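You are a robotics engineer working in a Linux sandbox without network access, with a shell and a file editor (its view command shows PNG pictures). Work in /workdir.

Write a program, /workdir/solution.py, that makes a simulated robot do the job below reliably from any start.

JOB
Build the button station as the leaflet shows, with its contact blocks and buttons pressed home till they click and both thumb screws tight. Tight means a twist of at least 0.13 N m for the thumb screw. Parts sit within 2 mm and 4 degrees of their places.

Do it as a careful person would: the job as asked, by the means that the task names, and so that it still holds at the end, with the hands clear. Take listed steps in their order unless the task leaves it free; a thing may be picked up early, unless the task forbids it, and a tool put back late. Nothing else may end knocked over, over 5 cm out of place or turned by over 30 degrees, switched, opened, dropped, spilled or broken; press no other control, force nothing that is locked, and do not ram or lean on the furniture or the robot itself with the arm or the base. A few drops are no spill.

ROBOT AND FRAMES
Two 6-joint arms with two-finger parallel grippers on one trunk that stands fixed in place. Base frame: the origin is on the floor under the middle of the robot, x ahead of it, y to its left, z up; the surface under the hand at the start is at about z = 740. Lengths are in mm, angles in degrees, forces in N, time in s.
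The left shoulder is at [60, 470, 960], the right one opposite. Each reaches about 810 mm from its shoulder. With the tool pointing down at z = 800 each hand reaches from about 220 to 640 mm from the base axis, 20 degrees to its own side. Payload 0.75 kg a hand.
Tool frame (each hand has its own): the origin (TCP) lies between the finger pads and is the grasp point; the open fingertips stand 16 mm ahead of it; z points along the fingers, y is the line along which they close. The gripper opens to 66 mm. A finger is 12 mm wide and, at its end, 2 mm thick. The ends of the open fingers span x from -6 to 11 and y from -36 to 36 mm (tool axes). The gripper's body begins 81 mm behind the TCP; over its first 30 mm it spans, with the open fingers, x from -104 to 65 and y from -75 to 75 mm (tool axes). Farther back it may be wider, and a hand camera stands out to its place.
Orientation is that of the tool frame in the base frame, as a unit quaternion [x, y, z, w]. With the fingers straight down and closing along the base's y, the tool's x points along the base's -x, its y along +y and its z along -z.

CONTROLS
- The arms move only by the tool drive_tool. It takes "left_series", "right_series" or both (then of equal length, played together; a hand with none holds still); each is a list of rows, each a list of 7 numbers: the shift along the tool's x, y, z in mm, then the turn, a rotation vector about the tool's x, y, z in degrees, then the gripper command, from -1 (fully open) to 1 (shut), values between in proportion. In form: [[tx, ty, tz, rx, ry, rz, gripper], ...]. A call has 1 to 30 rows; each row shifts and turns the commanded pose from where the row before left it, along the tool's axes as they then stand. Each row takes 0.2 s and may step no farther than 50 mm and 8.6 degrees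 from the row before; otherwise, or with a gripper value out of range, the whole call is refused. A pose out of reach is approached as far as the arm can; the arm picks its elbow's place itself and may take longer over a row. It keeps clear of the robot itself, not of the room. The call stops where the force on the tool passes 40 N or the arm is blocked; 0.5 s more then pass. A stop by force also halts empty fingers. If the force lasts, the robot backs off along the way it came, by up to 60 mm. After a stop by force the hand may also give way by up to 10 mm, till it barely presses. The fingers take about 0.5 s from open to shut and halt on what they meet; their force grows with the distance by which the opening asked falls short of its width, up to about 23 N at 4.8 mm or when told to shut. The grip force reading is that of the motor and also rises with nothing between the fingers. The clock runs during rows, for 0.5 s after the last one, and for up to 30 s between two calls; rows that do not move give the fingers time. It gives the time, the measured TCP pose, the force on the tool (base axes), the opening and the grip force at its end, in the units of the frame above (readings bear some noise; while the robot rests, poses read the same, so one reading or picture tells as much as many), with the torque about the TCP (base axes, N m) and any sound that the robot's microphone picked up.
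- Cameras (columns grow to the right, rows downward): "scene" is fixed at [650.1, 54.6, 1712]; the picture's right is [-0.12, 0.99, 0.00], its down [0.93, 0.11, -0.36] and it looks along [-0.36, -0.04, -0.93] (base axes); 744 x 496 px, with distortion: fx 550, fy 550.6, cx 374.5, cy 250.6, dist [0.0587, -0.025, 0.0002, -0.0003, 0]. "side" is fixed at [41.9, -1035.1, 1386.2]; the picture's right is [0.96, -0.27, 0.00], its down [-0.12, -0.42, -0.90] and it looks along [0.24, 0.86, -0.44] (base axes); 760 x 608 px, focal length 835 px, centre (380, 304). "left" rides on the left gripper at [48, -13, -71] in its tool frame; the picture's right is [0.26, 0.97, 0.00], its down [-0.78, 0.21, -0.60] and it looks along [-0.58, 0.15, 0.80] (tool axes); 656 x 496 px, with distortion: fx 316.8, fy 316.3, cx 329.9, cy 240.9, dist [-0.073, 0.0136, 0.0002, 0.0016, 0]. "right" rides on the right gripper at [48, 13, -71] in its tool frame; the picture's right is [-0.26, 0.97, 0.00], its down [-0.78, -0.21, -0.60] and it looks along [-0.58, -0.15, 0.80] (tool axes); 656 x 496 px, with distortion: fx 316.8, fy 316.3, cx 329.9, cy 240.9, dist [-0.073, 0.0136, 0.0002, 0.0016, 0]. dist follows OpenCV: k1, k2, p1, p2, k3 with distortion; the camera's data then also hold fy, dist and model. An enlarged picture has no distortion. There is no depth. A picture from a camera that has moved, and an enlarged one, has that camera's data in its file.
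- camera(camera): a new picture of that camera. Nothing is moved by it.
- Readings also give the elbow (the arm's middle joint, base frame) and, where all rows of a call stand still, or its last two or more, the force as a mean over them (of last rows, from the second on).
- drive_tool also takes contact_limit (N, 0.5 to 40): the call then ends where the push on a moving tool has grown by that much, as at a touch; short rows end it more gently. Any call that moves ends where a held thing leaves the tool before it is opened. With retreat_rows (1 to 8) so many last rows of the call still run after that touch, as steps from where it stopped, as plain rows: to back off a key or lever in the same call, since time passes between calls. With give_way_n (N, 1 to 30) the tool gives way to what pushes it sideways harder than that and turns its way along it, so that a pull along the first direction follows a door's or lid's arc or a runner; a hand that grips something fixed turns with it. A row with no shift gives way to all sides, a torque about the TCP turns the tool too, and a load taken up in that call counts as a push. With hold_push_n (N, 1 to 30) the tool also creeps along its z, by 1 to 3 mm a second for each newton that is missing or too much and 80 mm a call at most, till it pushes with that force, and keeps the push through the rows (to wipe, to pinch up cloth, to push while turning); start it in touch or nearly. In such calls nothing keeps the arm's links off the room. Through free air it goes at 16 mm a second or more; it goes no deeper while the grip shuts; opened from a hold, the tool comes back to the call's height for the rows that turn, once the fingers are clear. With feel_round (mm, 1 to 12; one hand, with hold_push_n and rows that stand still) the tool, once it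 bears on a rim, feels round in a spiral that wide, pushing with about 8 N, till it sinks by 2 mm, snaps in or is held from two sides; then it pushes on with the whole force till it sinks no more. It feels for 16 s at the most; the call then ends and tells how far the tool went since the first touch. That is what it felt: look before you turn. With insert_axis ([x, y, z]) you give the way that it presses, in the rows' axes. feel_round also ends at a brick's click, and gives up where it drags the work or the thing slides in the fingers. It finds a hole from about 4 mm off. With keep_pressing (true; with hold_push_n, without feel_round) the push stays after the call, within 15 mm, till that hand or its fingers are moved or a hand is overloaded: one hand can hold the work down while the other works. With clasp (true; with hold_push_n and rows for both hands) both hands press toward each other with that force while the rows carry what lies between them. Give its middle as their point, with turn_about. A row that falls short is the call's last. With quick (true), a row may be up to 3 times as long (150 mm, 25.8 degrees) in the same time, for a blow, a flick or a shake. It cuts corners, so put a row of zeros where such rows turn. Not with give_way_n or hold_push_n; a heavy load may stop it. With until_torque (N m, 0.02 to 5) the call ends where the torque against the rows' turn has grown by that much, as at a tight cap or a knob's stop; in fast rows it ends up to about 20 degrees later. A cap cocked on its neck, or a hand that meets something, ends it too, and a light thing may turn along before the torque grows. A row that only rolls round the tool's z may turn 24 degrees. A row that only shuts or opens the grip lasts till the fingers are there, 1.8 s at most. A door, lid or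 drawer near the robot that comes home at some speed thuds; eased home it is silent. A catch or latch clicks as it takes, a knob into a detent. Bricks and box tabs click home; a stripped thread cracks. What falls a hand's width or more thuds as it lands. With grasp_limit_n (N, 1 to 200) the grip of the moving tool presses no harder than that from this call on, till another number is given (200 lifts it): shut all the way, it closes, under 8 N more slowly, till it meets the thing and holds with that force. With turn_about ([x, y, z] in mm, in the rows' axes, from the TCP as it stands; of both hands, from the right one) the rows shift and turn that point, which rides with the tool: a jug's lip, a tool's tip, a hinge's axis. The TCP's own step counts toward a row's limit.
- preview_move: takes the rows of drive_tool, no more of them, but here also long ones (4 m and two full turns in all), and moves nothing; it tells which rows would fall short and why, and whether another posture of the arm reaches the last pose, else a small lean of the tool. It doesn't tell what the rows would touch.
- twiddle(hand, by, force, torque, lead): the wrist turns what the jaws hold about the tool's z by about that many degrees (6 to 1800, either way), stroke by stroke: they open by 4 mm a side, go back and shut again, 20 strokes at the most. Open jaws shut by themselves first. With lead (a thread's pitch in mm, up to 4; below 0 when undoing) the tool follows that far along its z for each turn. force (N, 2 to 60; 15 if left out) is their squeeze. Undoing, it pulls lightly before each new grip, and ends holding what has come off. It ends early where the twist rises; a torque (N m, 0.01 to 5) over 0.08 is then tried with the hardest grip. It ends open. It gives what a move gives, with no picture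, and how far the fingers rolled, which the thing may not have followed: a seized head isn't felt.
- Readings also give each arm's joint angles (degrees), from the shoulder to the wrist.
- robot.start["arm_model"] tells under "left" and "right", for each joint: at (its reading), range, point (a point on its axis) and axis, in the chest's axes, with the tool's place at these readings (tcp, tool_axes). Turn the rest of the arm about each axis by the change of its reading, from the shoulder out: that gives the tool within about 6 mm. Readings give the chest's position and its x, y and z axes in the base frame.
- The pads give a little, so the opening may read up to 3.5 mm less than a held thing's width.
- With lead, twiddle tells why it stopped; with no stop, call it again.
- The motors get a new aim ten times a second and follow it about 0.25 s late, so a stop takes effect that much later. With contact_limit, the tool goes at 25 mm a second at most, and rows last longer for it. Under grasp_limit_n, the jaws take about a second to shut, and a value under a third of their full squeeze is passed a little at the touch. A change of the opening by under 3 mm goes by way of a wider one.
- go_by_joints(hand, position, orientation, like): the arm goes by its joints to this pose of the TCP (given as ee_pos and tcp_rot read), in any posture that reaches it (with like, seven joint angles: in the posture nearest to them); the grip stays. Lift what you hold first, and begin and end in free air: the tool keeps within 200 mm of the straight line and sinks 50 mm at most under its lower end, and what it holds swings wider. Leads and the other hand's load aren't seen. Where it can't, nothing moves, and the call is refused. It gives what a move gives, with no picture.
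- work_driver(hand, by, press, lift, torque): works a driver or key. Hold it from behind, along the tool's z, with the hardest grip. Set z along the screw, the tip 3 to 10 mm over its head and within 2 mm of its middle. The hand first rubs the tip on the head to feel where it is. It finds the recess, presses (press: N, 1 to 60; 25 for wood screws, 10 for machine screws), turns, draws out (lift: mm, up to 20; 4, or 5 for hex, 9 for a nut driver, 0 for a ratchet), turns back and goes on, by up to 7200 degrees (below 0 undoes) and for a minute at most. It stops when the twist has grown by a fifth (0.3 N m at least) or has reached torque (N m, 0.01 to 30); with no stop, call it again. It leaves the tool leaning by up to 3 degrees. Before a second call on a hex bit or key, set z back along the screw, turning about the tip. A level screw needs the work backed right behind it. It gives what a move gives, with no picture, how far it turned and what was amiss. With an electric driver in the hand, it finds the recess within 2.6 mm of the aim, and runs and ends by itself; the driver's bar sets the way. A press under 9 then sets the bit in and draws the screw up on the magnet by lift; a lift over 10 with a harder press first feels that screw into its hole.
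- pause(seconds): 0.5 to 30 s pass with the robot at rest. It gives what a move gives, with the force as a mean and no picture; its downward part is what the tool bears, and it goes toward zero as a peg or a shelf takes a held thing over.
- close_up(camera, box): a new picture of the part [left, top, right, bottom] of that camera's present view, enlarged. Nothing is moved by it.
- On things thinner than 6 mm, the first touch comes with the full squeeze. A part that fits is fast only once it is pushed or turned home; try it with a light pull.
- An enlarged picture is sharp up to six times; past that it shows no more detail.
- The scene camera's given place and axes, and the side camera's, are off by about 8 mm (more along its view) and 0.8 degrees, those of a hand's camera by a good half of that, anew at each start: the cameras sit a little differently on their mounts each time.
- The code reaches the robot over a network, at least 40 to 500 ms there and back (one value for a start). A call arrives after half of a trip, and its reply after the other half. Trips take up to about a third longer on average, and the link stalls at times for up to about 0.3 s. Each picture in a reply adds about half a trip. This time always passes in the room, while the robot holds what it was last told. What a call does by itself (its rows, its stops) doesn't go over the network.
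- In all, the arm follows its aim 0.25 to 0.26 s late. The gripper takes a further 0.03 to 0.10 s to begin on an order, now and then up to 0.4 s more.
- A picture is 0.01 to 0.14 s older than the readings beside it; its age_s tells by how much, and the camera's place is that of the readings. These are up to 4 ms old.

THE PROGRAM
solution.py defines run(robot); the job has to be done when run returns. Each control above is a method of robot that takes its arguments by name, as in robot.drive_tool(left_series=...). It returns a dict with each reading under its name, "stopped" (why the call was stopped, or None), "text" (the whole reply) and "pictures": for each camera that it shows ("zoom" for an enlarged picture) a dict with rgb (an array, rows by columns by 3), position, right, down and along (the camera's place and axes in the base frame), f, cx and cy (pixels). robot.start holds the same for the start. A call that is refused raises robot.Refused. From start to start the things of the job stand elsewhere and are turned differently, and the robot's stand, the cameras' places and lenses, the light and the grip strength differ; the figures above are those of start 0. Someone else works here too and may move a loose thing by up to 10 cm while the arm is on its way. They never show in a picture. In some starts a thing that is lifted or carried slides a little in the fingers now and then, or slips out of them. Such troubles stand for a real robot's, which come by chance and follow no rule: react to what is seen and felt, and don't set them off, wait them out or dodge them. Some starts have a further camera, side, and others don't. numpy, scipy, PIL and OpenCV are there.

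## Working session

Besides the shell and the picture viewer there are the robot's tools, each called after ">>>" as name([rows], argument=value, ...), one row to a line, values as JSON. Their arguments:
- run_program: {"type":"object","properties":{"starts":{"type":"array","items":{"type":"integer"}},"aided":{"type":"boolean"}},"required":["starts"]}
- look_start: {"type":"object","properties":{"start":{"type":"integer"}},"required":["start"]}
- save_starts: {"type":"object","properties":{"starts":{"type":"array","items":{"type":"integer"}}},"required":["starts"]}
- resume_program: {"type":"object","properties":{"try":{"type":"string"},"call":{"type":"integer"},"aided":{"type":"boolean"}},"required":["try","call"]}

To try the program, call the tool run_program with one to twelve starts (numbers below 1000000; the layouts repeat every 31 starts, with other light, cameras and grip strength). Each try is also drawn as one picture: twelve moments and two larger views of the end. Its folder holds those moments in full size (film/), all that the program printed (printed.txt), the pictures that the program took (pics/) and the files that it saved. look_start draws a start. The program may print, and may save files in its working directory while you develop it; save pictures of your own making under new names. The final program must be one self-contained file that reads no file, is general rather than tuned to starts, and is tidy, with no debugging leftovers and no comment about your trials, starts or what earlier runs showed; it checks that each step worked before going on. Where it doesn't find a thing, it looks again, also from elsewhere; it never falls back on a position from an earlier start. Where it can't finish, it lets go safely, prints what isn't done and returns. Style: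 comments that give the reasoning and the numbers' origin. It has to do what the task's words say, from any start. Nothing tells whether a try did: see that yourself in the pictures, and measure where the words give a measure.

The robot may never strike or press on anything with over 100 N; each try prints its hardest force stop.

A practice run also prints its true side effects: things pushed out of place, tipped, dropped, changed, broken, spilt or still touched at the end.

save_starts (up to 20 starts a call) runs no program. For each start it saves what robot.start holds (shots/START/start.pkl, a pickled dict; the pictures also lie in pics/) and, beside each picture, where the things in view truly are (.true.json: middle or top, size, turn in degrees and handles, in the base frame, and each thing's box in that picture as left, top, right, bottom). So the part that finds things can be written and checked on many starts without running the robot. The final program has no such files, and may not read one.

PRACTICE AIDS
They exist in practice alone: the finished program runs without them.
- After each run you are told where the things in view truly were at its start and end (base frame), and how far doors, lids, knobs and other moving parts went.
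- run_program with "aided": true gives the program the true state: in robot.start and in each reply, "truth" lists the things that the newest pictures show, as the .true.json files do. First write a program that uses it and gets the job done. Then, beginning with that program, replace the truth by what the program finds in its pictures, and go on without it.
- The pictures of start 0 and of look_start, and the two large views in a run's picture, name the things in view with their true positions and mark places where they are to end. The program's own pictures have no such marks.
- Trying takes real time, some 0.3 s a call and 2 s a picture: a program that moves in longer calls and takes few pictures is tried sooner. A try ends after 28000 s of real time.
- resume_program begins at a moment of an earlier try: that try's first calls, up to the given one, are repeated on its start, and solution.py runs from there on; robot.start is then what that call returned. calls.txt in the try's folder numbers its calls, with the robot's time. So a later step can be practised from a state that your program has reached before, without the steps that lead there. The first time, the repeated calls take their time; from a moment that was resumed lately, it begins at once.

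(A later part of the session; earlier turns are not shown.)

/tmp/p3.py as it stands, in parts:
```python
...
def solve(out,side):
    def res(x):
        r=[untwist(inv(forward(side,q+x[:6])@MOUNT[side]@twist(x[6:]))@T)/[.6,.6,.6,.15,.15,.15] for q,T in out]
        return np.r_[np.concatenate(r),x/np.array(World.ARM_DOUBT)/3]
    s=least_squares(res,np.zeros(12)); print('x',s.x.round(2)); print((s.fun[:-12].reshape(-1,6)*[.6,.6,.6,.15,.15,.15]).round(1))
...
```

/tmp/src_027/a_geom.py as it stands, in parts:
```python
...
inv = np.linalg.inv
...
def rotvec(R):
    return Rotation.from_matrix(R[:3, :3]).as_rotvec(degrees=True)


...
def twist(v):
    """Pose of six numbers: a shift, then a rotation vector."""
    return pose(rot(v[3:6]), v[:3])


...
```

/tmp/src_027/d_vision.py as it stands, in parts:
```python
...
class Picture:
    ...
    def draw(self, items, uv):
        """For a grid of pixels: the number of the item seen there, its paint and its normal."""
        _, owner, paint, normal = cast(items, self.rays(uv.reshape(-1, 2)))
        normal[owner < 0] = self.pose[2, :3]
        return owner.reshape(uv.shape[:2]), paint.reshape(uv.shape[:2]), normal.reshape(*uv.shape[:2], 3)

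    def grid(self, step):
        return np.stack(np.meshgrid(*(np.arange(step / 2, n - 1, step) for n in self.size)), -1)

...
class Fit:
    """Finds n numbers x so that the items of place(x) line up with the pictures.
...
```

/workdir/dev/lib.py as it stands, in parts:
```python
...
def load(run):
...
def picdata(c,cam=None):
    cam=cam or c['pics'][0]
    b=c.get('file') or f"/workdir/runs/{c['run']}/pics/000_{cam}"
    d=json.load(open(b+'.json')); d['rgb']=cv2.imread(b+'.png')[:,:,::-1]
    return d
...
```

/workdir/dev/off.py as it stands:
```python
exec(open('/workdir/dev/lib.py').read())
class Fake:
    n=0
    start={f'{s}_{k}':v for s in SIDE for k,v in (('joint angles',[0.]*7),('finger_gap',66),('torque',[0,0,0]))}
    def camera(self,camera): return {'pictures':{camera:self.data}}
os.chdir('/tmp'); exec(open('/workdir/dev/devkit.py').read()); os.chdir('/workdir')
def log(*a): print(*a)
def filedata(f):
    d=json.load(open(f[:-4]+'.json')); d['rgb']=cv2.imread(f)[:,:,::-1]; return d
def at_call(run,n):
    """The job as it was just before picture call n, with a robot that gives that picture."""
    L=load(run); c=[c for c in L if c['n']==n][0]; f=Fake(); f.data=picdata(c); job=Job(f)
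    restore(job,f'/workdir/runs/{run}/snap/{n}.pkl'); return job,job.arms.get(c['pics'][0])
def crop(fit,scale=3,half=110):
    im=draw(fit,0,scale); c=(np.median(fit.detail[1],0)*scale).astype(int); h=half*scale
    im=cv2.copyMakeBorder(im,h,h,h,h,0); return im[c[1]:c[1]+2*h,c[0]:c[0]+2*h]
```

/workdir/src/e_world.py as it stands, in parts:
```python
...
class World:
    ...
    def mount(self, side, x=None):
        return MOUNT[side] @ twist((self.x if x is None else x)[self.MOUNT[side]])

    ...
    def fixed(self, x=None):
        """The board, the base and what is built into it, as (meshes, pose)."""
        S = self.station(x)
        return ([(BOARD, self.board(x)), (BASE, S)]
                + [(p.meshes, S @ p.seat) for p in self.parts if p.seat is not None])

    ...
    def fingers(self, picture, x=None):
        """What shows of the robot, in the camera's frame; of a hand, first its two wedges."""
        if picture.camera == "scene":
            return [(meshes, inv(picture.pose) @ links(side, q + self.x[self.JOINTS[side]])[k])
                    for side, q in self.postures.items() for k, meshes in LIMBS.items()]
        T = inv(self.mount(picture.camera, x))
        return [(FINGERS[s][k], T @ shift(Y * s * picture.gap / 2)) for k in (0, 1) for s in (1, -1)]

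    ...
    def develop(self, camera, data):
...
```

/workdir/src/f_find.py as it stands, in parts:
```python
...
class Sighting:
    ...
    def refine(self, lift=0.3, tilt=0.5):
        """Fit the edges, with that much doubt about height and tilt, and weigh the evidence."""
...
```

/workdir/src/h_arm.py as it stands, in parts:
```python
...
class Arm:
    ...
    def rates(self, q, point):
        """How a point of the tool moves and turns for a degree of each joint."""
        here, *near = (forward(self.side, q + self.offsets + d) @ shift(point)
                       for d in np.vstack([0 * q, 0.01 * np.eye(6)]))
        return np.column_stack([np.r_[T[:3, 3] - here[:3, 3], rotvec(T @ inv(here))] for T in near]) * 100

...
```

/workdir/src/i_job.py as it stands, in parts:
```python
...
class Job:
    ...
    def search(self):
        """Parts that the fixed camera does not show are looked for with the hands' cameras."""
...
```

View /workdir/view/a.png

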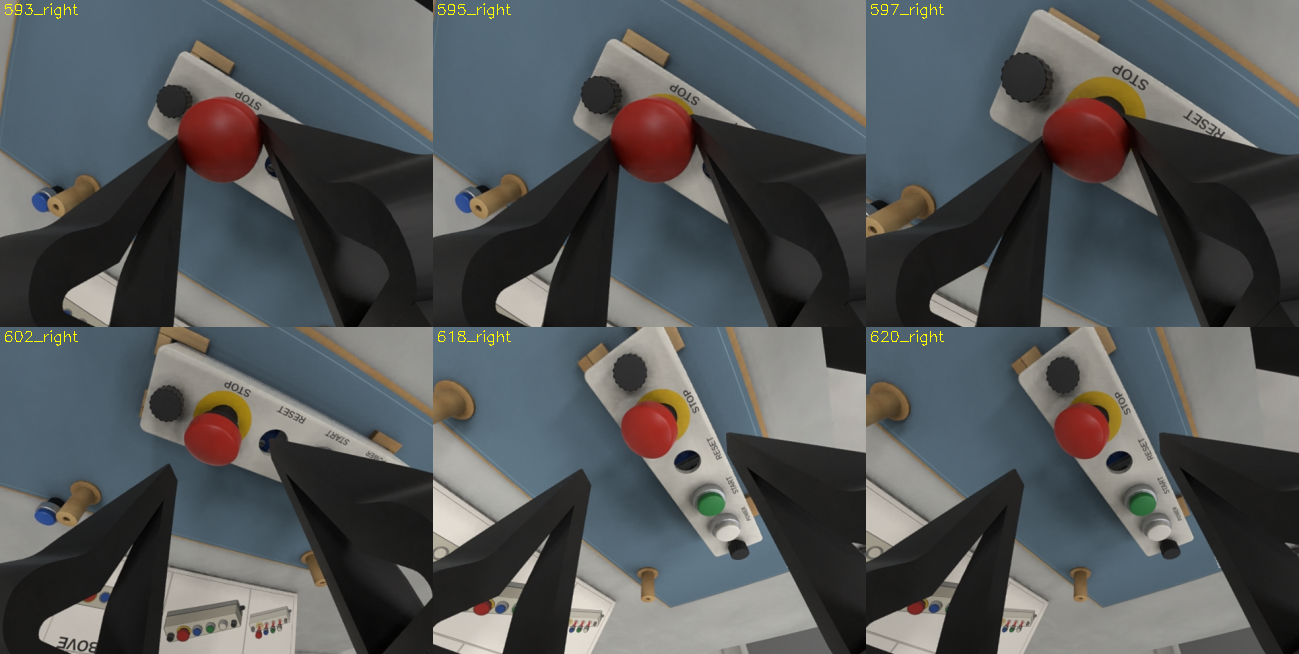

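```bash
cd /workdir; export OMP_NUM_THREADS=1; cat > /tmp/p4.py <<'E'
exec(open('/workdir/dev/off.py').read())
import re
def log(*a): pass
run='030_start156'; L=load(run); fits=[]
bad=[int(m) for m in re.findall(r'\[(\d+)\] learn right  0.0 sup 0.[45]',open(f'/workdir/runs/{run}/log.txt').read())]
print(bad)
for n in [745,752,780,782]+bad[2:5]:
    job,arm=at_call(run,n); w=job.world
    p=w.develop('right',picdata(L[n])); d=np.array([12,12,12,3,3,3.]); P0=p.pose
    def place(z):
        C=inv(P0@twist(z*d)); return [[(m,C@T) for m,T in w.fixed()]+w.fingers(p)]
    f=Fit([p],place,6,2,spacing=8).search().refine((20,12,8,5,3)); fits.append(f)
    T=P0@twist(f.x*d); tool=T@inv(w.mount('right'))
    J=arm.rates(p.q,0*Z); e=np.r_[(tool-P0@inv(w.mount('right')))[:3,3],rotvec(T@inv(P0))]
    print(n,p.q.round(1),np.delete(L[n]['read']['right_joint angles'],2),'sup',round(f.support,2),'tool off',e.round(1),'dq',np.linalg.solve(J,e).round(1))
grid([draw(f) for f in fits[:4]],2,sc=.8)
E
python /tmp/p4.py
```

```text
[752, 782, 822, 981, 1086, 1117, 1178]
745 [49.  62.1 22.4  4.6 91.  -0.1] [49.  61.3 23.8  4.6 90.2  0.1] sup 0.67 tool off [ 1.2 -3.8  2.6  0.1  0.6 -0.2] dq [-0.5 -1.   1.5  0.5 -0.2 -0.2]
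752 [49.2 60.5 28.   4.6 87.  -0.1] [49.1 60.5 28.5  4.7 86.9 -0.1] sup 0.68 tool off [ 6.4  3.3 12.9  1.6 -0.7  0. ] dq [-0.4  0.7 -3.8  0.5  1.4 -0.5]
780 [49.7 47.9 49.9  3.3 72.4  5.1] [49.7 47.7 50.3  3.4 72.2  5.2] sup 0.61 tool off [ 1.8 -1.6  1.7 -0.1  0.5  0.1] dq [-0.4  0.3 -0.9  0.5  1.  -0.6]
782 [49.2 59.8 23.7  4.6 91.2  4.9] [49.1 58.8 25.1  4.7 90.2  4.9] sup 0.6 tool off [ -2.7  -7.8 -10.3  -1.7   2.   -0.1] dq [-0.4  0.1  1.6  0.5  0.8 -0.3]
822 [ 48.5  60.   25.    5.7  91.3 -22.6] [ 48.5  59.   26.3   5.9  90.2 -22.6] sup 0.53 tool off [-4.1 -2.7 -9.1 -1.4  1.  -0.2] dq [ 0.2  0.4  1.  -0.2  0.3  0.4]
981 [49.3 58.4 28.   4.9 89.5  0.5] [49.4 57.7 29.1  4.9 88.7  0.6] sup 0.61 tool off [-0.4 -3.7 -3.9 -0.8  1.2 -0. ] dq [-0.3  0.9 -1.2  0.4  1.6 -0.3]
1086 [48.9 59.  25.6  4.8 90.5  1.2] [49.  57.9 27.1  4.9 89.3  1.2] sup 0.57 tool off [-1.7 -5.4 -6.9 -1.1  1.5 -0.1] dq [-0.4  0.4  0.4  0.4  1.  -0.2]
```

```bash
cd /workdir; wc -l src/*.py; ls runs | tail -15; cat src/i_job.py
```

```text
   133 src/a_geom.py
   104 src/b_mesh.py
   138 src/c_kit.py
   230 src/d_vision.py
   188 src/e_world.py
   254 src/f_find.py
   309 src/g_plan.py
   278 src/h_arm.py
   610 src/i_job.py
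  2244 total
027_start150
028_start138
029_start144
030_start133
030_start147
030_start149
030_start151
030_start153
030_start154
030_start156
030_start166
030_start167
030_start168
030_start169
030_start176


# ----------------------------------------------------------------------------------------------
# The job
# ----------------------------------------------------------------------------------------------

# How a part goes into its place, corner first: the corner of its lower edge (x, y), how far that
# is tipped down (degrees, along x and y), how far it is held back from its wall at first (mm),
# how deep the part goes (mm), and the force that presses it home (N). Blocks click at about 8 N.
# The cover goes over a rim and not into one, so its corner is held outward.
ENTRY = {BLOCK: ((17, 8.9), (3, 6), (2.6, 3.5), POCKET_TOP - FLOOR, 16),
         BUTTON: ((0, 10.8), (0, 6), (0, 1.5), 14, 16),
         MUSHROOM: ((0, 10.8), (0, 6), (0, 1.5), 14, 16),
         COVER: ((29, 116), (5, 2.4), (-3.5, -3.5), RIM - LEDGE, 6)}
# A screw's tip stands this high when the thread takes, and this high when its collar is down.
STANDING, SEATED, PITCH = 14.0, 10.1, 0.8
STROKE = 330.0      # degrees; the last joint has 350
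TIGHT = 0.13        # N m


class Job:
    def __init__(self, robot):
        self.robot, self.world = robot, World(robot)
        self.arms = {side: Arm(self.world, side) for side in SIDE}
        self.failed = {part: [] for part in self.world.parts}       # moves that went wrong
        self.misses, self.drift = 0, 0 * Z      # tries with the present hold, and how far off they came
        self.keep_free, self.stuck = None, []   # for moving parts out of each other's way

    def use(self, side):
        """One arm works at a time, while the other is parked."""
        for other in self.arms.values():
            if other.side != side:
                other.park()
        return self.arms.get(side)

    def prepare(self):
        """Find the board, and from it how each arm's readings and camera are off."""
        world, start = self.world, self.robot.start["pictures"]
        self.use(None)
        for _ in range(3):
            scene = world.shoot("scene")
            if world.find_board(scene):
                break
        else:
            raise Trouble("the kit's board was not found")
        world.table = world.x[:2].copy()
        world.balance(scene)
        world.find_leaflet(scene)
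        # One fixed camera cannot tell its own shift from the board's as well as it seems to.
        world.P = np.diag(World.DOUBT ** 2)
        for side in SIDE:
            self.calibrate(self.use(side), world.develop(side, start[side]))
        self.use(None)
        scene = world.shoot("scene")
        world.learn(scene, search=True)
        world.table = world.x[:2].copy()
        world.find_leaflet(scene)
        self.survey(scene)

    def calibrate(self, arm, picture):
        """Fit the fingers and the board in pictures from postures as unlike as can be."""
        world, used, fingers = self.world, [], False
        for _ in range(9):
            world.balance(picture)
            if fingers:
                world.learn(picture, fingers=True)
            fingers = fingers or world.find_fingers(picture)
            if fingers and world.learn(picture, search=True):
                used.append(picture.q)
                world.balance(picture)
            elif used:
                # An earlier picture may have been misread.
                world.loosen(World.BOARD, [4, 4, 0.7])
                world.loosen(World.JOINTS[arm.side], World.DOUBT[World.JOINTS[arm.side]] / 2)
            if len(used) == 4:
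                return
            spots = apply(world.board(), [[-30, y * SIDE[arm.side], BOARD_Z] for y in (-20, -120)])
            poses = np.concatenate([arm.viewpoints(spot, 250) for spot in spots])
            poses = poses[poses[:, 2, 3] > BOARD_Z + 110]
            unlike = (arm.joints(poses)[:, None] - (used + [picture.q])) * [1, 1, 1, 1.5, 1, 0.4]
            arm.travel(poses[norm(unlike, axis=2).min(1).argmax()])
            picture = world.shoot(arm.side)
        raise Trouble(f"the {arm.side} hand's camera does not make out the board")

    def scene_tiles(self, scene):
        """Enlarged pictures, 300 mm high, that cover the board and the table round it."""
        for x in (-100, 115):
            for y in (-120, 120, -360, 360):
                centre = apply(inv(scene.pose) @ self.world.board(), [x, y, BOARD_Z])
                half = scene.f * 150 / centre[2] * scene.size / scene.size[1]
                uv = np.clip(scene.project(centre), half, scene.size - half)
                yield self.world.shoot("scene", np.r_[uv - half, uv + half])

    def survey(self, scene=None):
        """Find all loose parts anew, from the fixed camera."""
        world = self.world
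        self.use(None)
        if scene is None:
            scene = world.shoot("scene")
            if not world.learn(scene):
                world.find_board(scene)
            world.find_leaflet(scene)
        wanted = [p for p in world.parts if p.seat is None]
        for part in wanted:
            part.pose, part.checked = None, False
        share_out(world, [scene], [p for p in wanted if p.kind is COVER])
        share_out(world, self.scene_tiles(scene), [p for p in wanted if p.kind is not COVER])

    def search(self):
        """Parts that the fixed camera does not show are looked for with the hands' cameras."""
        world = self.world
        self.survey()
        parts = [p for p in world.parts if p.seat is None]
        for side, x, y in ((side, x, y) for y in (70, 270) for side in SIDE for x in (-100, 110)):
            missing = [p for p in parts if p.pose is None]
            if not missing:
                break
            arm = self.use(side)
            arm.opening = OPEN
            poses = arm.viewpoints(apply(world.board(), [x, -y * SIDE[side], BOARD_Z]), 240)
            if len(poses):
                arm.travel(poses[norm(arm.joints(poses) - arm.q, axis=1).argmin()])
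                share_out(world, [arm.look()], missing)
        for part in parts:
            part.sought = part.pose is None
            if part.sought:
                world.empty.clear()

    # -- Taking a part ---------------------------------------------------------------------------

    def examine(self, part, arm, take=None):
        """Look at the part from close by, with the hand that is to take it."""
        world, kind = self.world, part.kind
        arm.opening = OPEN
        if take is None:
            take = turn(heading(part.centre - shoulder(arm.side)) * Z) @ turn(160 * Y)
        things, point = world.fixed() + world.loose(but=part), part.centre
        for view in arm.overlook(part, take)[:2]:
            arm.travel(view)
            picture = arm.look()
            found = identify(world, picture, point, [kind], things, 14, (part.colour, part.pose))
            found = [f for f in found if f.plain and f.support > 0.33]
            mine = [f for f in found if f.colour == part.colour and f.score > found[0].score - 15]
            self.log_found(part, found)
            if mine:
                part.pose, part.checked, part.sought = kind.likest(mine[0].pose, part.pose), True, False
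                return
            # Seen from afar, two colours may have been mixed up.
            for other in world.parts if found else []:
                if (other.kind, other.colour, other.seat is None) == (kind, found[0].colour, True):
                    part.pose, other.pose, other.checked = other.pose, found[0].pose, True
                    return
            # It may have rolled or been moved, and show elsewhere in the picture.
            before, part.pose = part.pose, None
            share_out(world, [picture], [part])
            if part.pose is not None and norm(part.centre - point) > 10:
                return
            part.pose = before
        part.pose = None
        world.empty.append(point)
        raise Trouble(f"the {part.name} is not where it was")

    def take(self, part, move):
        arm = self.use(move.side)
        arm.opening, part.checked = min(move.width + PLAY, OPEN), False
        arm.travel(shift(42 * Z) @ move.take)
        if any(arm.creep(shift(height * Z) @ move.take) for height in (26, 10, 0)):
            raise Trouble(f"the hand met something on its way to the {part.name}")
        # Now and then the shoulder or the elbow sticks some millimetres short.
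        if norm((arm.tool - move.take)[:3, 3]) > 2.2:
            self.log_take(untwist(inv(move.take) @ arm.tool))
            arm.creep(move.take)
        tool = arm.tool
        self.log_take(untwist(inv(move.take) @ tool))
        arm.grip(0)
        # The pads give, so the opening reads a little less than the width.
        if not max(move.width - 4, 1.2) < arm.gap < move.width + 3:
            raise Trouble(f"the jaws did not close on the {part.name} as they should")
        # The closing jaws have centred the part and turned it square to them.
        hold = inv(part.kind.likest(part.pose, move.take @ inv(move.grasp))) @ tool
        line, pads = move.grasp[:3, 1], apply(hold, PADS)
        pads -= line * ((pads - apply(move.grasp, PADS)) @ line)
        arm.hold = pose(align(hold[:3, 1], line) @ hold[:3, :3], pads) @ shift(-PADS)
        arm.part, arm.held_gap, part.pose, part.clicked = part, arm.gap, None, False

    def inspect(self, arm):
        """A picture that tells both where the hand is and how the part sits in it."""
        world, part = self.world, arm.part
        picture = arm.look()
        pads, held = inv(world.mount(arm.side)) @ shift(PADS), shift(-PADS) @ inv(arm.hold)
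        behind = world.backdrop(picture, world.fixed() + world.loose())

        def fitted(doubt):
            return Fit([picture], lambda x: [[(part.meshes, pads @ twist(x * doubt) @ held)] + behind],
                       6, spacing=5, tolerance=22)

        # Most likely it sits as it did. But it may have slid or pivoted, or have been caught askew.
        fit = fitted([0.5, 0.3, 0.5, 0.4, 0.7, 0.7]).refine((6, 4, 3))
        for doubt, enough in (([3.5, 0.3, 3.5, 0.7, 8, 1.5], 1), ([5, 1, 5, 7, 18, 9], 0.5)):
            if fit.support < enough:
                other = fitted(doubt).search().refine((10, 6, 4, 3))
                fit = other if other.support > fit.support + 0.15 else fit
        self.last = fit
        picture.shows_part = fit.support > 0.25
        if picture.shows_part:
            arm.hold = inv(world.mount(arm.side) @ fit.place(fit.x)[0][0][1])
        return picture

    def held_at(self, arm):
        """The held part's pose in the station's frame, by a picture."""
        picture = self.inspect(arm)
        if not picture.shows_part:
            raise Trouble(f"the {arm.part.name} does not show between the fingers")
        return inv(self.world.station()) @ picture.tool @ inv(arm.hold)

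    def measure(self, arm, part, heights=(0,)):
        """See where a part that was put into the station is: at its seat, or that much higher."""
        world, seat = self.world, part.seat
        part.pose, part.seat = world.station() @ seat, None
        picture = arm.look()
        part.pose = world.station() @ seat
        patch = patch_round(world, picture, part.centre, part.kind.radius + 6 + max(heights),
                            world.fixed() + world.loose(but=part))
        found = max((Sighting(patch, part.kind, part.colour, shift(height * Z) @ part.pose).refine(2, 1.9)
                     for height in heights), key=lambda f: f.score)
        self.last = found.fit
        self.log_measure(part, seat, found)
        if found.support < 0.3:
            part.pose = None
            raise Trouble(f"the {part.name} is not where it was put")
        part.pose = found.pose
        return picture

    # -- Putting a part down or in ---------------------------------------------------------------

    def line_up(self, arm, sight, tolerance, slack=(6, 4.5)):
        """Correct the hand by pictures. sight() gives the tool's pose, the pose that it should have
        and the point of it that matters most. slack: by how much it may stay too high and too low.

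        Gives the turn and shift from where the tool is to where the joints' readings put it.
        """
        for tries in range(10):
            tool, wanted, point = sight()
            error = arm.tool @ inv(tool)
            change = arm.toward(error @ wanted, point, arm.q) - arm.q
            rates = arm.rates(arm.q, point)[:3]
            # The shoulder cannot make small steps, and a little more or less height is harmless.
            change[1] *= not -slack[0] < rates[2, 1] * change[1] < slack[1]
            miss = norm(rates @ change)
            self.log_aim(apply(wanted, point) - apply(tool, point), np.r_[miss, change])
            if miss < tolerance + 0.12 * tries:
                return error
            # The wrist stops within about 0.7 mm by chance, so half of a small miss is not to be chased.
            if arm.run_up(arm.q + change * (0.6 if miss < 2 else 1), point):
                break
        raise Trouble(f"the {arm.side} hand could not be lined up")

    def aim(self, arm, goal, point, tolerance):
        """Line the held part up with the pose goal(); `point` of it matters most."""
        part, planned = arm.part, arm.hold @ shift(PADS)

        def sight():
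            picture = self.inspect(arm)
            if not (picture.placed and picture.shows_part):
                raise Trouble(f"the picture does not show both the {part.name} and its place")
            slid = untwist(inv(planned) @ arm.hold @ shift(PADS))
            if norm(slid[:3]) > 5 or norm(slid[3:]) > 10:
                raise Trouble(f"the {part.name} has slid in the jaws")
            wanted = part.kind.likest(goal(), picture.tool @ inv(arm.hold))
            return picture.tool, wanted @ arm.hold, apply(inv(arm.hold), point)

        return self.line_up(arm, sight, tolerance)

    def release(self, arm):
        """Open a little and rise straight up."""
        arm.relax()
        arm.part = None
        arm.grip(arm.gap + PLAY + 1)
        if arm.rise(45):
            raise Trouble(f"the {arm.side} hand did not come clear")
        # The board is light and gives a little whenever something on it is pushed.
        self.world.loosen(World.BOARD, [1, 1, 0.2])
        self.world.loosen(World.BASE, [0.3, 0.3, 0.15])

    def set_down(self, arm, goal):
        part, planned = arm.part, arm.hold
        arm.travel(shift(25 * Z) @ goal @ planned)
        tool = self.inspect(arm).tool
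        error = arm.tool @ inv(tool)
        # The hand keeps to the pose that was found free, however the part has turned in it.
< truncated lines 317-344 >
...t(hover, 1, 1), corner, 0.9)
        push = (world.station() @ seat)[:3, :3] @ np.sign(back)
        # The first step is held for a while, as the shoulder is slower than the wrist.
        steps = 3 * [(at(depth - 1.6, 1, 1), -3 * Z)] + [
            (at(depth - 2.5, 0, 1), 2 * push - 3 * Z), (at(depth - 3, 0, 1), 2.5 * push - 3 * Z),
            (at(depth - 4.5, 0, 0), 1.5 * push - 5 * Z), (at(0, 0, 0), -6 * Z), (at(0, 0, 0), -press * Z)]
        arm.bear([(error @ T @ arm.hold, force) for T, force in steps], apply(inv(arm.hold), corner))
        part.clicked = "snap" in world.heard and part.kind is not COVER
        self.log_enter(arm, seat)
        if not part.clicked and (inv(seat) @ self.held_at(arm))[2, 3] > 0.7 * depth:
            raise Trouble(f"the {part.name} has missed its place")
        # A block clicks as it gets home, but a button up to 2 mm before that.
        part.seat, part.done, part.presses = seat, part.clicked and part.kind is BLOCK, 0
        self.release(arm)

    def claim(self, part):
        """Note it if a part stands in its place, for pulling it out could lift the whole station.

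        Gives how much too high it stands then. The cover is 6 mm high while it sits on the rim.
        """
        if part.pose is not None and part.kind is not SCREW:
            seat, points = self.seat(part), part.kind.points
            seen = part.kind.likest(inv(self.world.station()) @ part.pose, seat)
            off = apply(seen, points) - apply(seat, points)
            highest = 3 if part.kind is COVER else ENTRY[part.kind][3] - 1
            if off[:, 2].max() < highest and np.abs(off[:, :2]).max() < 4:
                part.pose, part.seat = None, seat
                return off[:, 2].mean()

    def hover(self, point):
        """Bring the nearer hand upright over a point, its last joint in the middle of its range."""
        arm = self.use(min(SIDE, key=lambda side: norm(shoulder(side) - point)))
        q = arm.joints(arm.upright(rot(180 * Y), point)) * [1, 1, 1, 1, 1, 0]
        arm.opening = 45
        arm.travel(arm.upright(forward(arm.side, q + arm.offsets)[:3, :3], point + 30 * Z))
        return arm

    def press_home(self, part):
        """Look at a part that stands in its place, and press on it with shut fingers till it is home."""
        world, tip = self.world, np.array([PADS[0], 0, FINGER_END])
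        top = part.seat[:3, 3] + part.kind.points[:, 2].max() * Z
        arm = self.hover(apply(world.station(), top + 5 * Z))
        picture = self.measure(arm, part, np.arange(0, ENTRY[part.kind][3] + 1, 3))
        height = self.claim(part)
        if height is None:
            raise Trouble(f"the {part.name} does not stand in its place")
        # The cover has no latch. Another part must have been pressed, and have clicked or look to be
        # right down. With only one of these signs, it is pressed a few times more.
        signs = int(part.clicked) + int(height < 1.2)
        part.done = part.kind is COVER or part.presses >= (np.inf, 3, 1)[signs]
        if part.done:
            return
        if part.presses > 5:
            raise Trouble(f"the {part.name} does not click")
        tool = arm.upright(picture.tool[:3, :3], apply(world.station(), top)) @ shift(-PADS[0] * X)
        tool = arm.tool @ inv(picture.tool) @ tool
        arm.grip(0)
        arm.creep(shift((height + 18) * Z) @ tool, tip)
        arm.run_up(arm.toward(shift((height + 10) * Z) @ tool, tip, arm.q), tip)
        arm.bear([(shift((height + 2) * Z) @ tool, -3 * Z), (tool, -(22 + 2 * part.presses) * Z)], tip)
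        part.clicked, part.presses = part.clicked or "snap" in world.heard, part.presses + 1
        arm.relax()
        arm.rise(35)

    def stand(self, arm, seat):
        """Put the held screw through the cover and let it drop into its insert."""
        world, part = self.world, arm.part

        def at(height):
            return world.station() @ shift((height - seat[2, 3]) * Z - self.drift) @ seat

        # The last bit is by the shoulder alone, as the wrist would leap; so the tip waits on that arc.
        arm.travel(at(COVER_TOP + 22) @ arm.hold)
        arc = arm.rates(arm.q, apply(inv(arm.hold), 0 * Z))[:3, 1]
        error = self.aim(arm, lambda: shift(arc * 8 / arc[2]) @ at(COVER_TOP), 0 * Z, 0.5)
        tip = apply(inv(arm.hold), 0 * Z)
        above = apply(inv(error @ at(COVER_TOP)) @ arm.tool, tip)[2]
        q = arm.q - (above + 3) / arc[2] * np.eye(6)[1]
        arm.follow([q, arm.toward(error @ at(COVER_TOP - 8) @ arm.hold, tip, q)], 5)
        reached = self.held_at(arm)
        self.log_stand(reached)
        if COVER_TOP - 3.5 < reached[2, 3] < COVER_TOP - 1.2:
            arm.follow([arm.q - 5 / arc[2] * np.eye(6)[1]], 5)
            reached = self.held_at(arm)
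            self.log_stand(reached)
        off = (reached - seat)[:3, 3] * [1, 1, 0]
        if reached[2, 3] > COVER_TOP - 3.5 or norm(off) > 3.5:
            # With the same hold it would come down much the same way again.
            self.drift = self.drift + 0.6 * np.clip(off, -2.5, 2.5)
            raise Trouble(f"the {part.name} has missed its hole")
        arm.creep(error @ at(seat[2, 3]) @ arm.hold, apply(inv(arm.hold), 0 * Z))
        part.seat = shift([0, seat[1, 3], STANDING])
        self.release(arm)

    def tighten(self, screw):
        """Turn a standing screw home in strokes of the last joint, with the hand upright over it."""
        world, y, wide = self.world, screw.seat[1, 3], 19.5 + PLAY + 1
        # The fingers' ends reach to 2 mm short of the head's underside.
        arm = self.hover(apply(world.station() @ screw.seat, 48 * Z))

        def sight():
            picture = self.measure(arm, screw)
            height = screw.pose[2, 3] - BOARD_Z
            if height > STANDING + 4:
                raise Trouble(f"the {screw.name} does not stand in its insert")
            ends, screw.pose, screw.seat = screw.centre - 4 * Z, None, shift([0, y, height])
            return picture.tool, arm.upright(picture.tool[:3, :3], ends), 12 * Z

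        def shut():
            arm.grip(0)
            if not 16 < arm.gap < 22:
                raise Trouble(f"the jaws did not close on the head of the {screw.name}")

        def proof():
            """The highest twist before the pads slip. They grip best on the head's flats, which
            come every 30 degrees. The joint's lag and the torque reading must both bear it out."""
            shut()
            highest = max(min(arm.roll(3), -arm.torque @ arm.tool[:3, 2] - 0.03) for _ in range(10))
            arm.grip(wide)
            arm.roll(-30)
            self.log_twist(highest)
            return highest

        tool = sight()[1]
        if arm.creep(shift(12 * Z) @ tool) or arm.creep(tool):
            raise Trouble(f"the hand met something on its way to the {screw.name}")
        proofs = []
        for _ in range(20):
            self.line_up(arm, sight, 1.0, (2.5, 3.5))
            arm.opening = wide
            arm.roll(-STROKE / 2)
            shut()
            # Jaws that turn on round a tight head roll off it, so only the first turns are quick.
            turned = np.clip((screw.seat[2, 3] - SEATED - 0.8) / PITCH * 360, 20, STROKE)
            felt = arm.roll(turned)
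            while turned <= STROKE - 20 and felt < 0.09 and arm.gap > 17:
                felt, turned = arm.roll(20), turned + 20
            arm.grip(wide)
            arm.roll(STROKE / 2 - turned)
            self.log_twist(felt, turned)
            if felt >= 0.09 and screw.seat[2, 3] < SEATED + 1.8:
                proofs += [proof(), proof()]
            # Two good readings will do, and so will many that are only just good.
            if sum(p > TIGHT + 0.03 for p in proofs) >= 2 or sum(p > TIGHT for p in proofs) >= 5:
                screw.seat, screw.done = shift([0, y, SEATED]), True
                return self.release(arm)
        raise Trouble(f"the {screw.name} does not come tight")

    # -- The whole -------------------------------------------------------------------------------

    def seat(self, part):
        """Where a part is to be let go, in the station's frame."""
        if part.kind is COVER:
            return shift(LEDGE * Z)
        if part.kind is not SCREW:
            return shift([0, SLOT_Y[part.colour], FLOOR if part.kind is BLOCK else COVER_TOP - 14])
        taken = [s.seat[1, 3] for s in self.world.screws if s.seat is not None]
        where = self.holder.tool if part.pose is None else part.pose
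        near = (inv(self.world.station()) @ where)[1, 3]
        return shift([0, min((y for y in SCREW_Y if y not in taken), key=lambda y: abs(y - near)), 20])

    @property
    def holder(self):
        return next((arm for arm in self.arms.values() if arm.part), None)

    def choose(self, parts):
        """The part that is easiest to take; or another that is in its way and is worth moving."""
        def effort(part):
            planner = Planner(self.world, part)
            costs, tools = planner.start(self.failed[part])
            costs = costs + planner.costs
            return costs.min(), tools.reshape(-1, 4, 4)[costs.argmin()]

        efforts = {part: effort(part)[0] - part.checked * 3 for part in parts}
        part = chosen = min(efforts, key=efforts.get)
        least = efforts[part]
        for other in self.world.parts if least > 2 * TRANSFER_COST else []:
            if other not in parts + self.stuck and other.pose is not None and norm(other.centre - part.centre) < 250:
                kept, other.pose = other.pose, None
                (eased, tool), other.pose = effort(part), kept
                eased += effort(other)[0] + TRANSFER_COST - other.checked * 3
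                if eased < least:
                    hand = apply(tool, np.vstack([BODY, both_fingers(np.vstack([TIP, HEEL]), OPEN)]))
                    chosen, least, self.keep_free = other, eased, hand[hand[:, 2] < BOARD_Z + 75]
        return chosen

    def advance(self, parts):
        """Do the one thing that comes next, whatever has happened so far."""
        world, arm = self.world, self.holder
        for part in parts:
            self.claim(part)
        standing = [p for p in parts if p.seat is not None]
        if standing and not arm:
            return (self.tighten if standing[0].kind is SCREW else self.press_home)(standing[0])
        if not arm:
            lost = [p for p in world.parts if p.seat is None and p.pose is None]
            if any(not p.sought for p in lost) or all(p in lost for p in parts):
                self.search()
                if all(p.pose is None for p in parts):
                    raise Trouble("a part is nowhere to be seen")
                return
            parts = [p for p in parts if p.pose is not None]
        part = arm.part if arm else self.choose(parts)
        seat = self.seat(part)
        # A hold that has failed again and again is given up, and the part taken anew.
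        aside = self.keep_free if part not in parts else [0 * Z] if arm and self.misses > 3 else None
        move = Planner(world, part, arm).next_move(world.station() @ seat, self.failed[part], aside)
        self.log_move(part, move)
        if move is None and arm:
            return self.let_go(arm)
        if move is None and part not in parts:
            return self.stuck.append(part)
        if move is None and not part.checked:
            return self.examine(part, self.use(min(SIDE, key=lambda side: norm(shoulder(side) - part.centre))))
        if move is None:
            part.pose = None
            raise Trouble(f"no way was found to take the {part.name}")
        if not arm:
            if not part.checked:
                return self.examine(part, self.use(move.side), move.take)
            self.failed[part].append(move)
            self.take(part, move)
            arm, self.misses, self.drift = self.holder, 0, 0 * Z
        self.misses += 1
        if move.final:
            seat = part.kind.likest(seat, inv(world.station()) @ move.goal)
            (self.stand if part.kind is SCREW else self.enter)(arm, seat)
        else:
            self.set_down(arm, move.goal)
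        self.failed[part] = []

    def let_go(self, arm):
        """Lay the held part, as it hangs, on the nearest level place that has room for it."""
        part = arm.part
        hanging = arm.tool @ inv(arm.hold)
        goals = [part.kind.resting(hanging[:3, :3], spot[:2], spot[2]) for spot, _ in Terrain(self.world).spots()]
        costs = Planner(self.world, part).cost(arm.side, shift(6 * Z) @ np.array(goals) @ arm.hold,
                                               np.full(len(goals), arm.gap))
        if np.isfinite(costs.min()):
            return self.set_down(arm, goals[costs.argmin()])
        self.release(arm)

    def recover(self):
        """Get each hand clear of whatever it was at, and its command in step with its joints."""
        for arm in self.arms.values():
            for step in (arm.relax, lambda: arm.grip(0 if arm.part else max(arm.gap + PLAY, 30)),
                         lambda: arm.rise(np.clip(BOARD_Z + 130 - arm.tool[2, 3], 5, 50)),
                         lambda: arm.jump(arm.q)):
                if not arm.parked:
                    with suppress(*SETBACKS):
                        step()

    def build(self):
        """The leaflet's steps in their order; within a step the parts go in as they come."""
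        world = self.world
        self.prepare()
        for parts in (world.blocks, [world.cover], world.screws, world.buttons):
            troubles = 0
            for _ in range(40 + 20 * len(parts)):
                world.heard = ""
                try:
                    self.advance([p for p in parts if not p.done])
                except SETBACKS as trouble:
                    self.log_trouble(trouble)
                    troubles += 1
                    self.recover()
                # A pop is a latch that has let go again, and there is no telling which.
                for part in parts if "pop" in world.heard else []:
                    part.done, part.clicked, part.presses = part.done and part.kind in (COVER, SCREW), False, 0
                if all(p.done for p in parts) or troubles > 16 + 4 * len(parts):
                    break
            if not all(p.done for p in parts):
                raise Trouble("too much went wrong")

    def finish(self):
        if self.holder:
            with suppress(*SETBACKS):
                self.let_go(self.holder)
        for arm in self.arms.values():
            with suppress(*SETBACKS):
                arm.park()


def run(robot):
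    job = Job(robot)
    try:
        job.build()
    except SETBACKS as trouble:
        print(f"Given up: {trouble}.")
        job.recover()
    job.finish()
    left = [part.name for part in job.world.parts if not part.done]
    print(f"Not done: {', '.join(left)}." if left else "The button station is built.")
```

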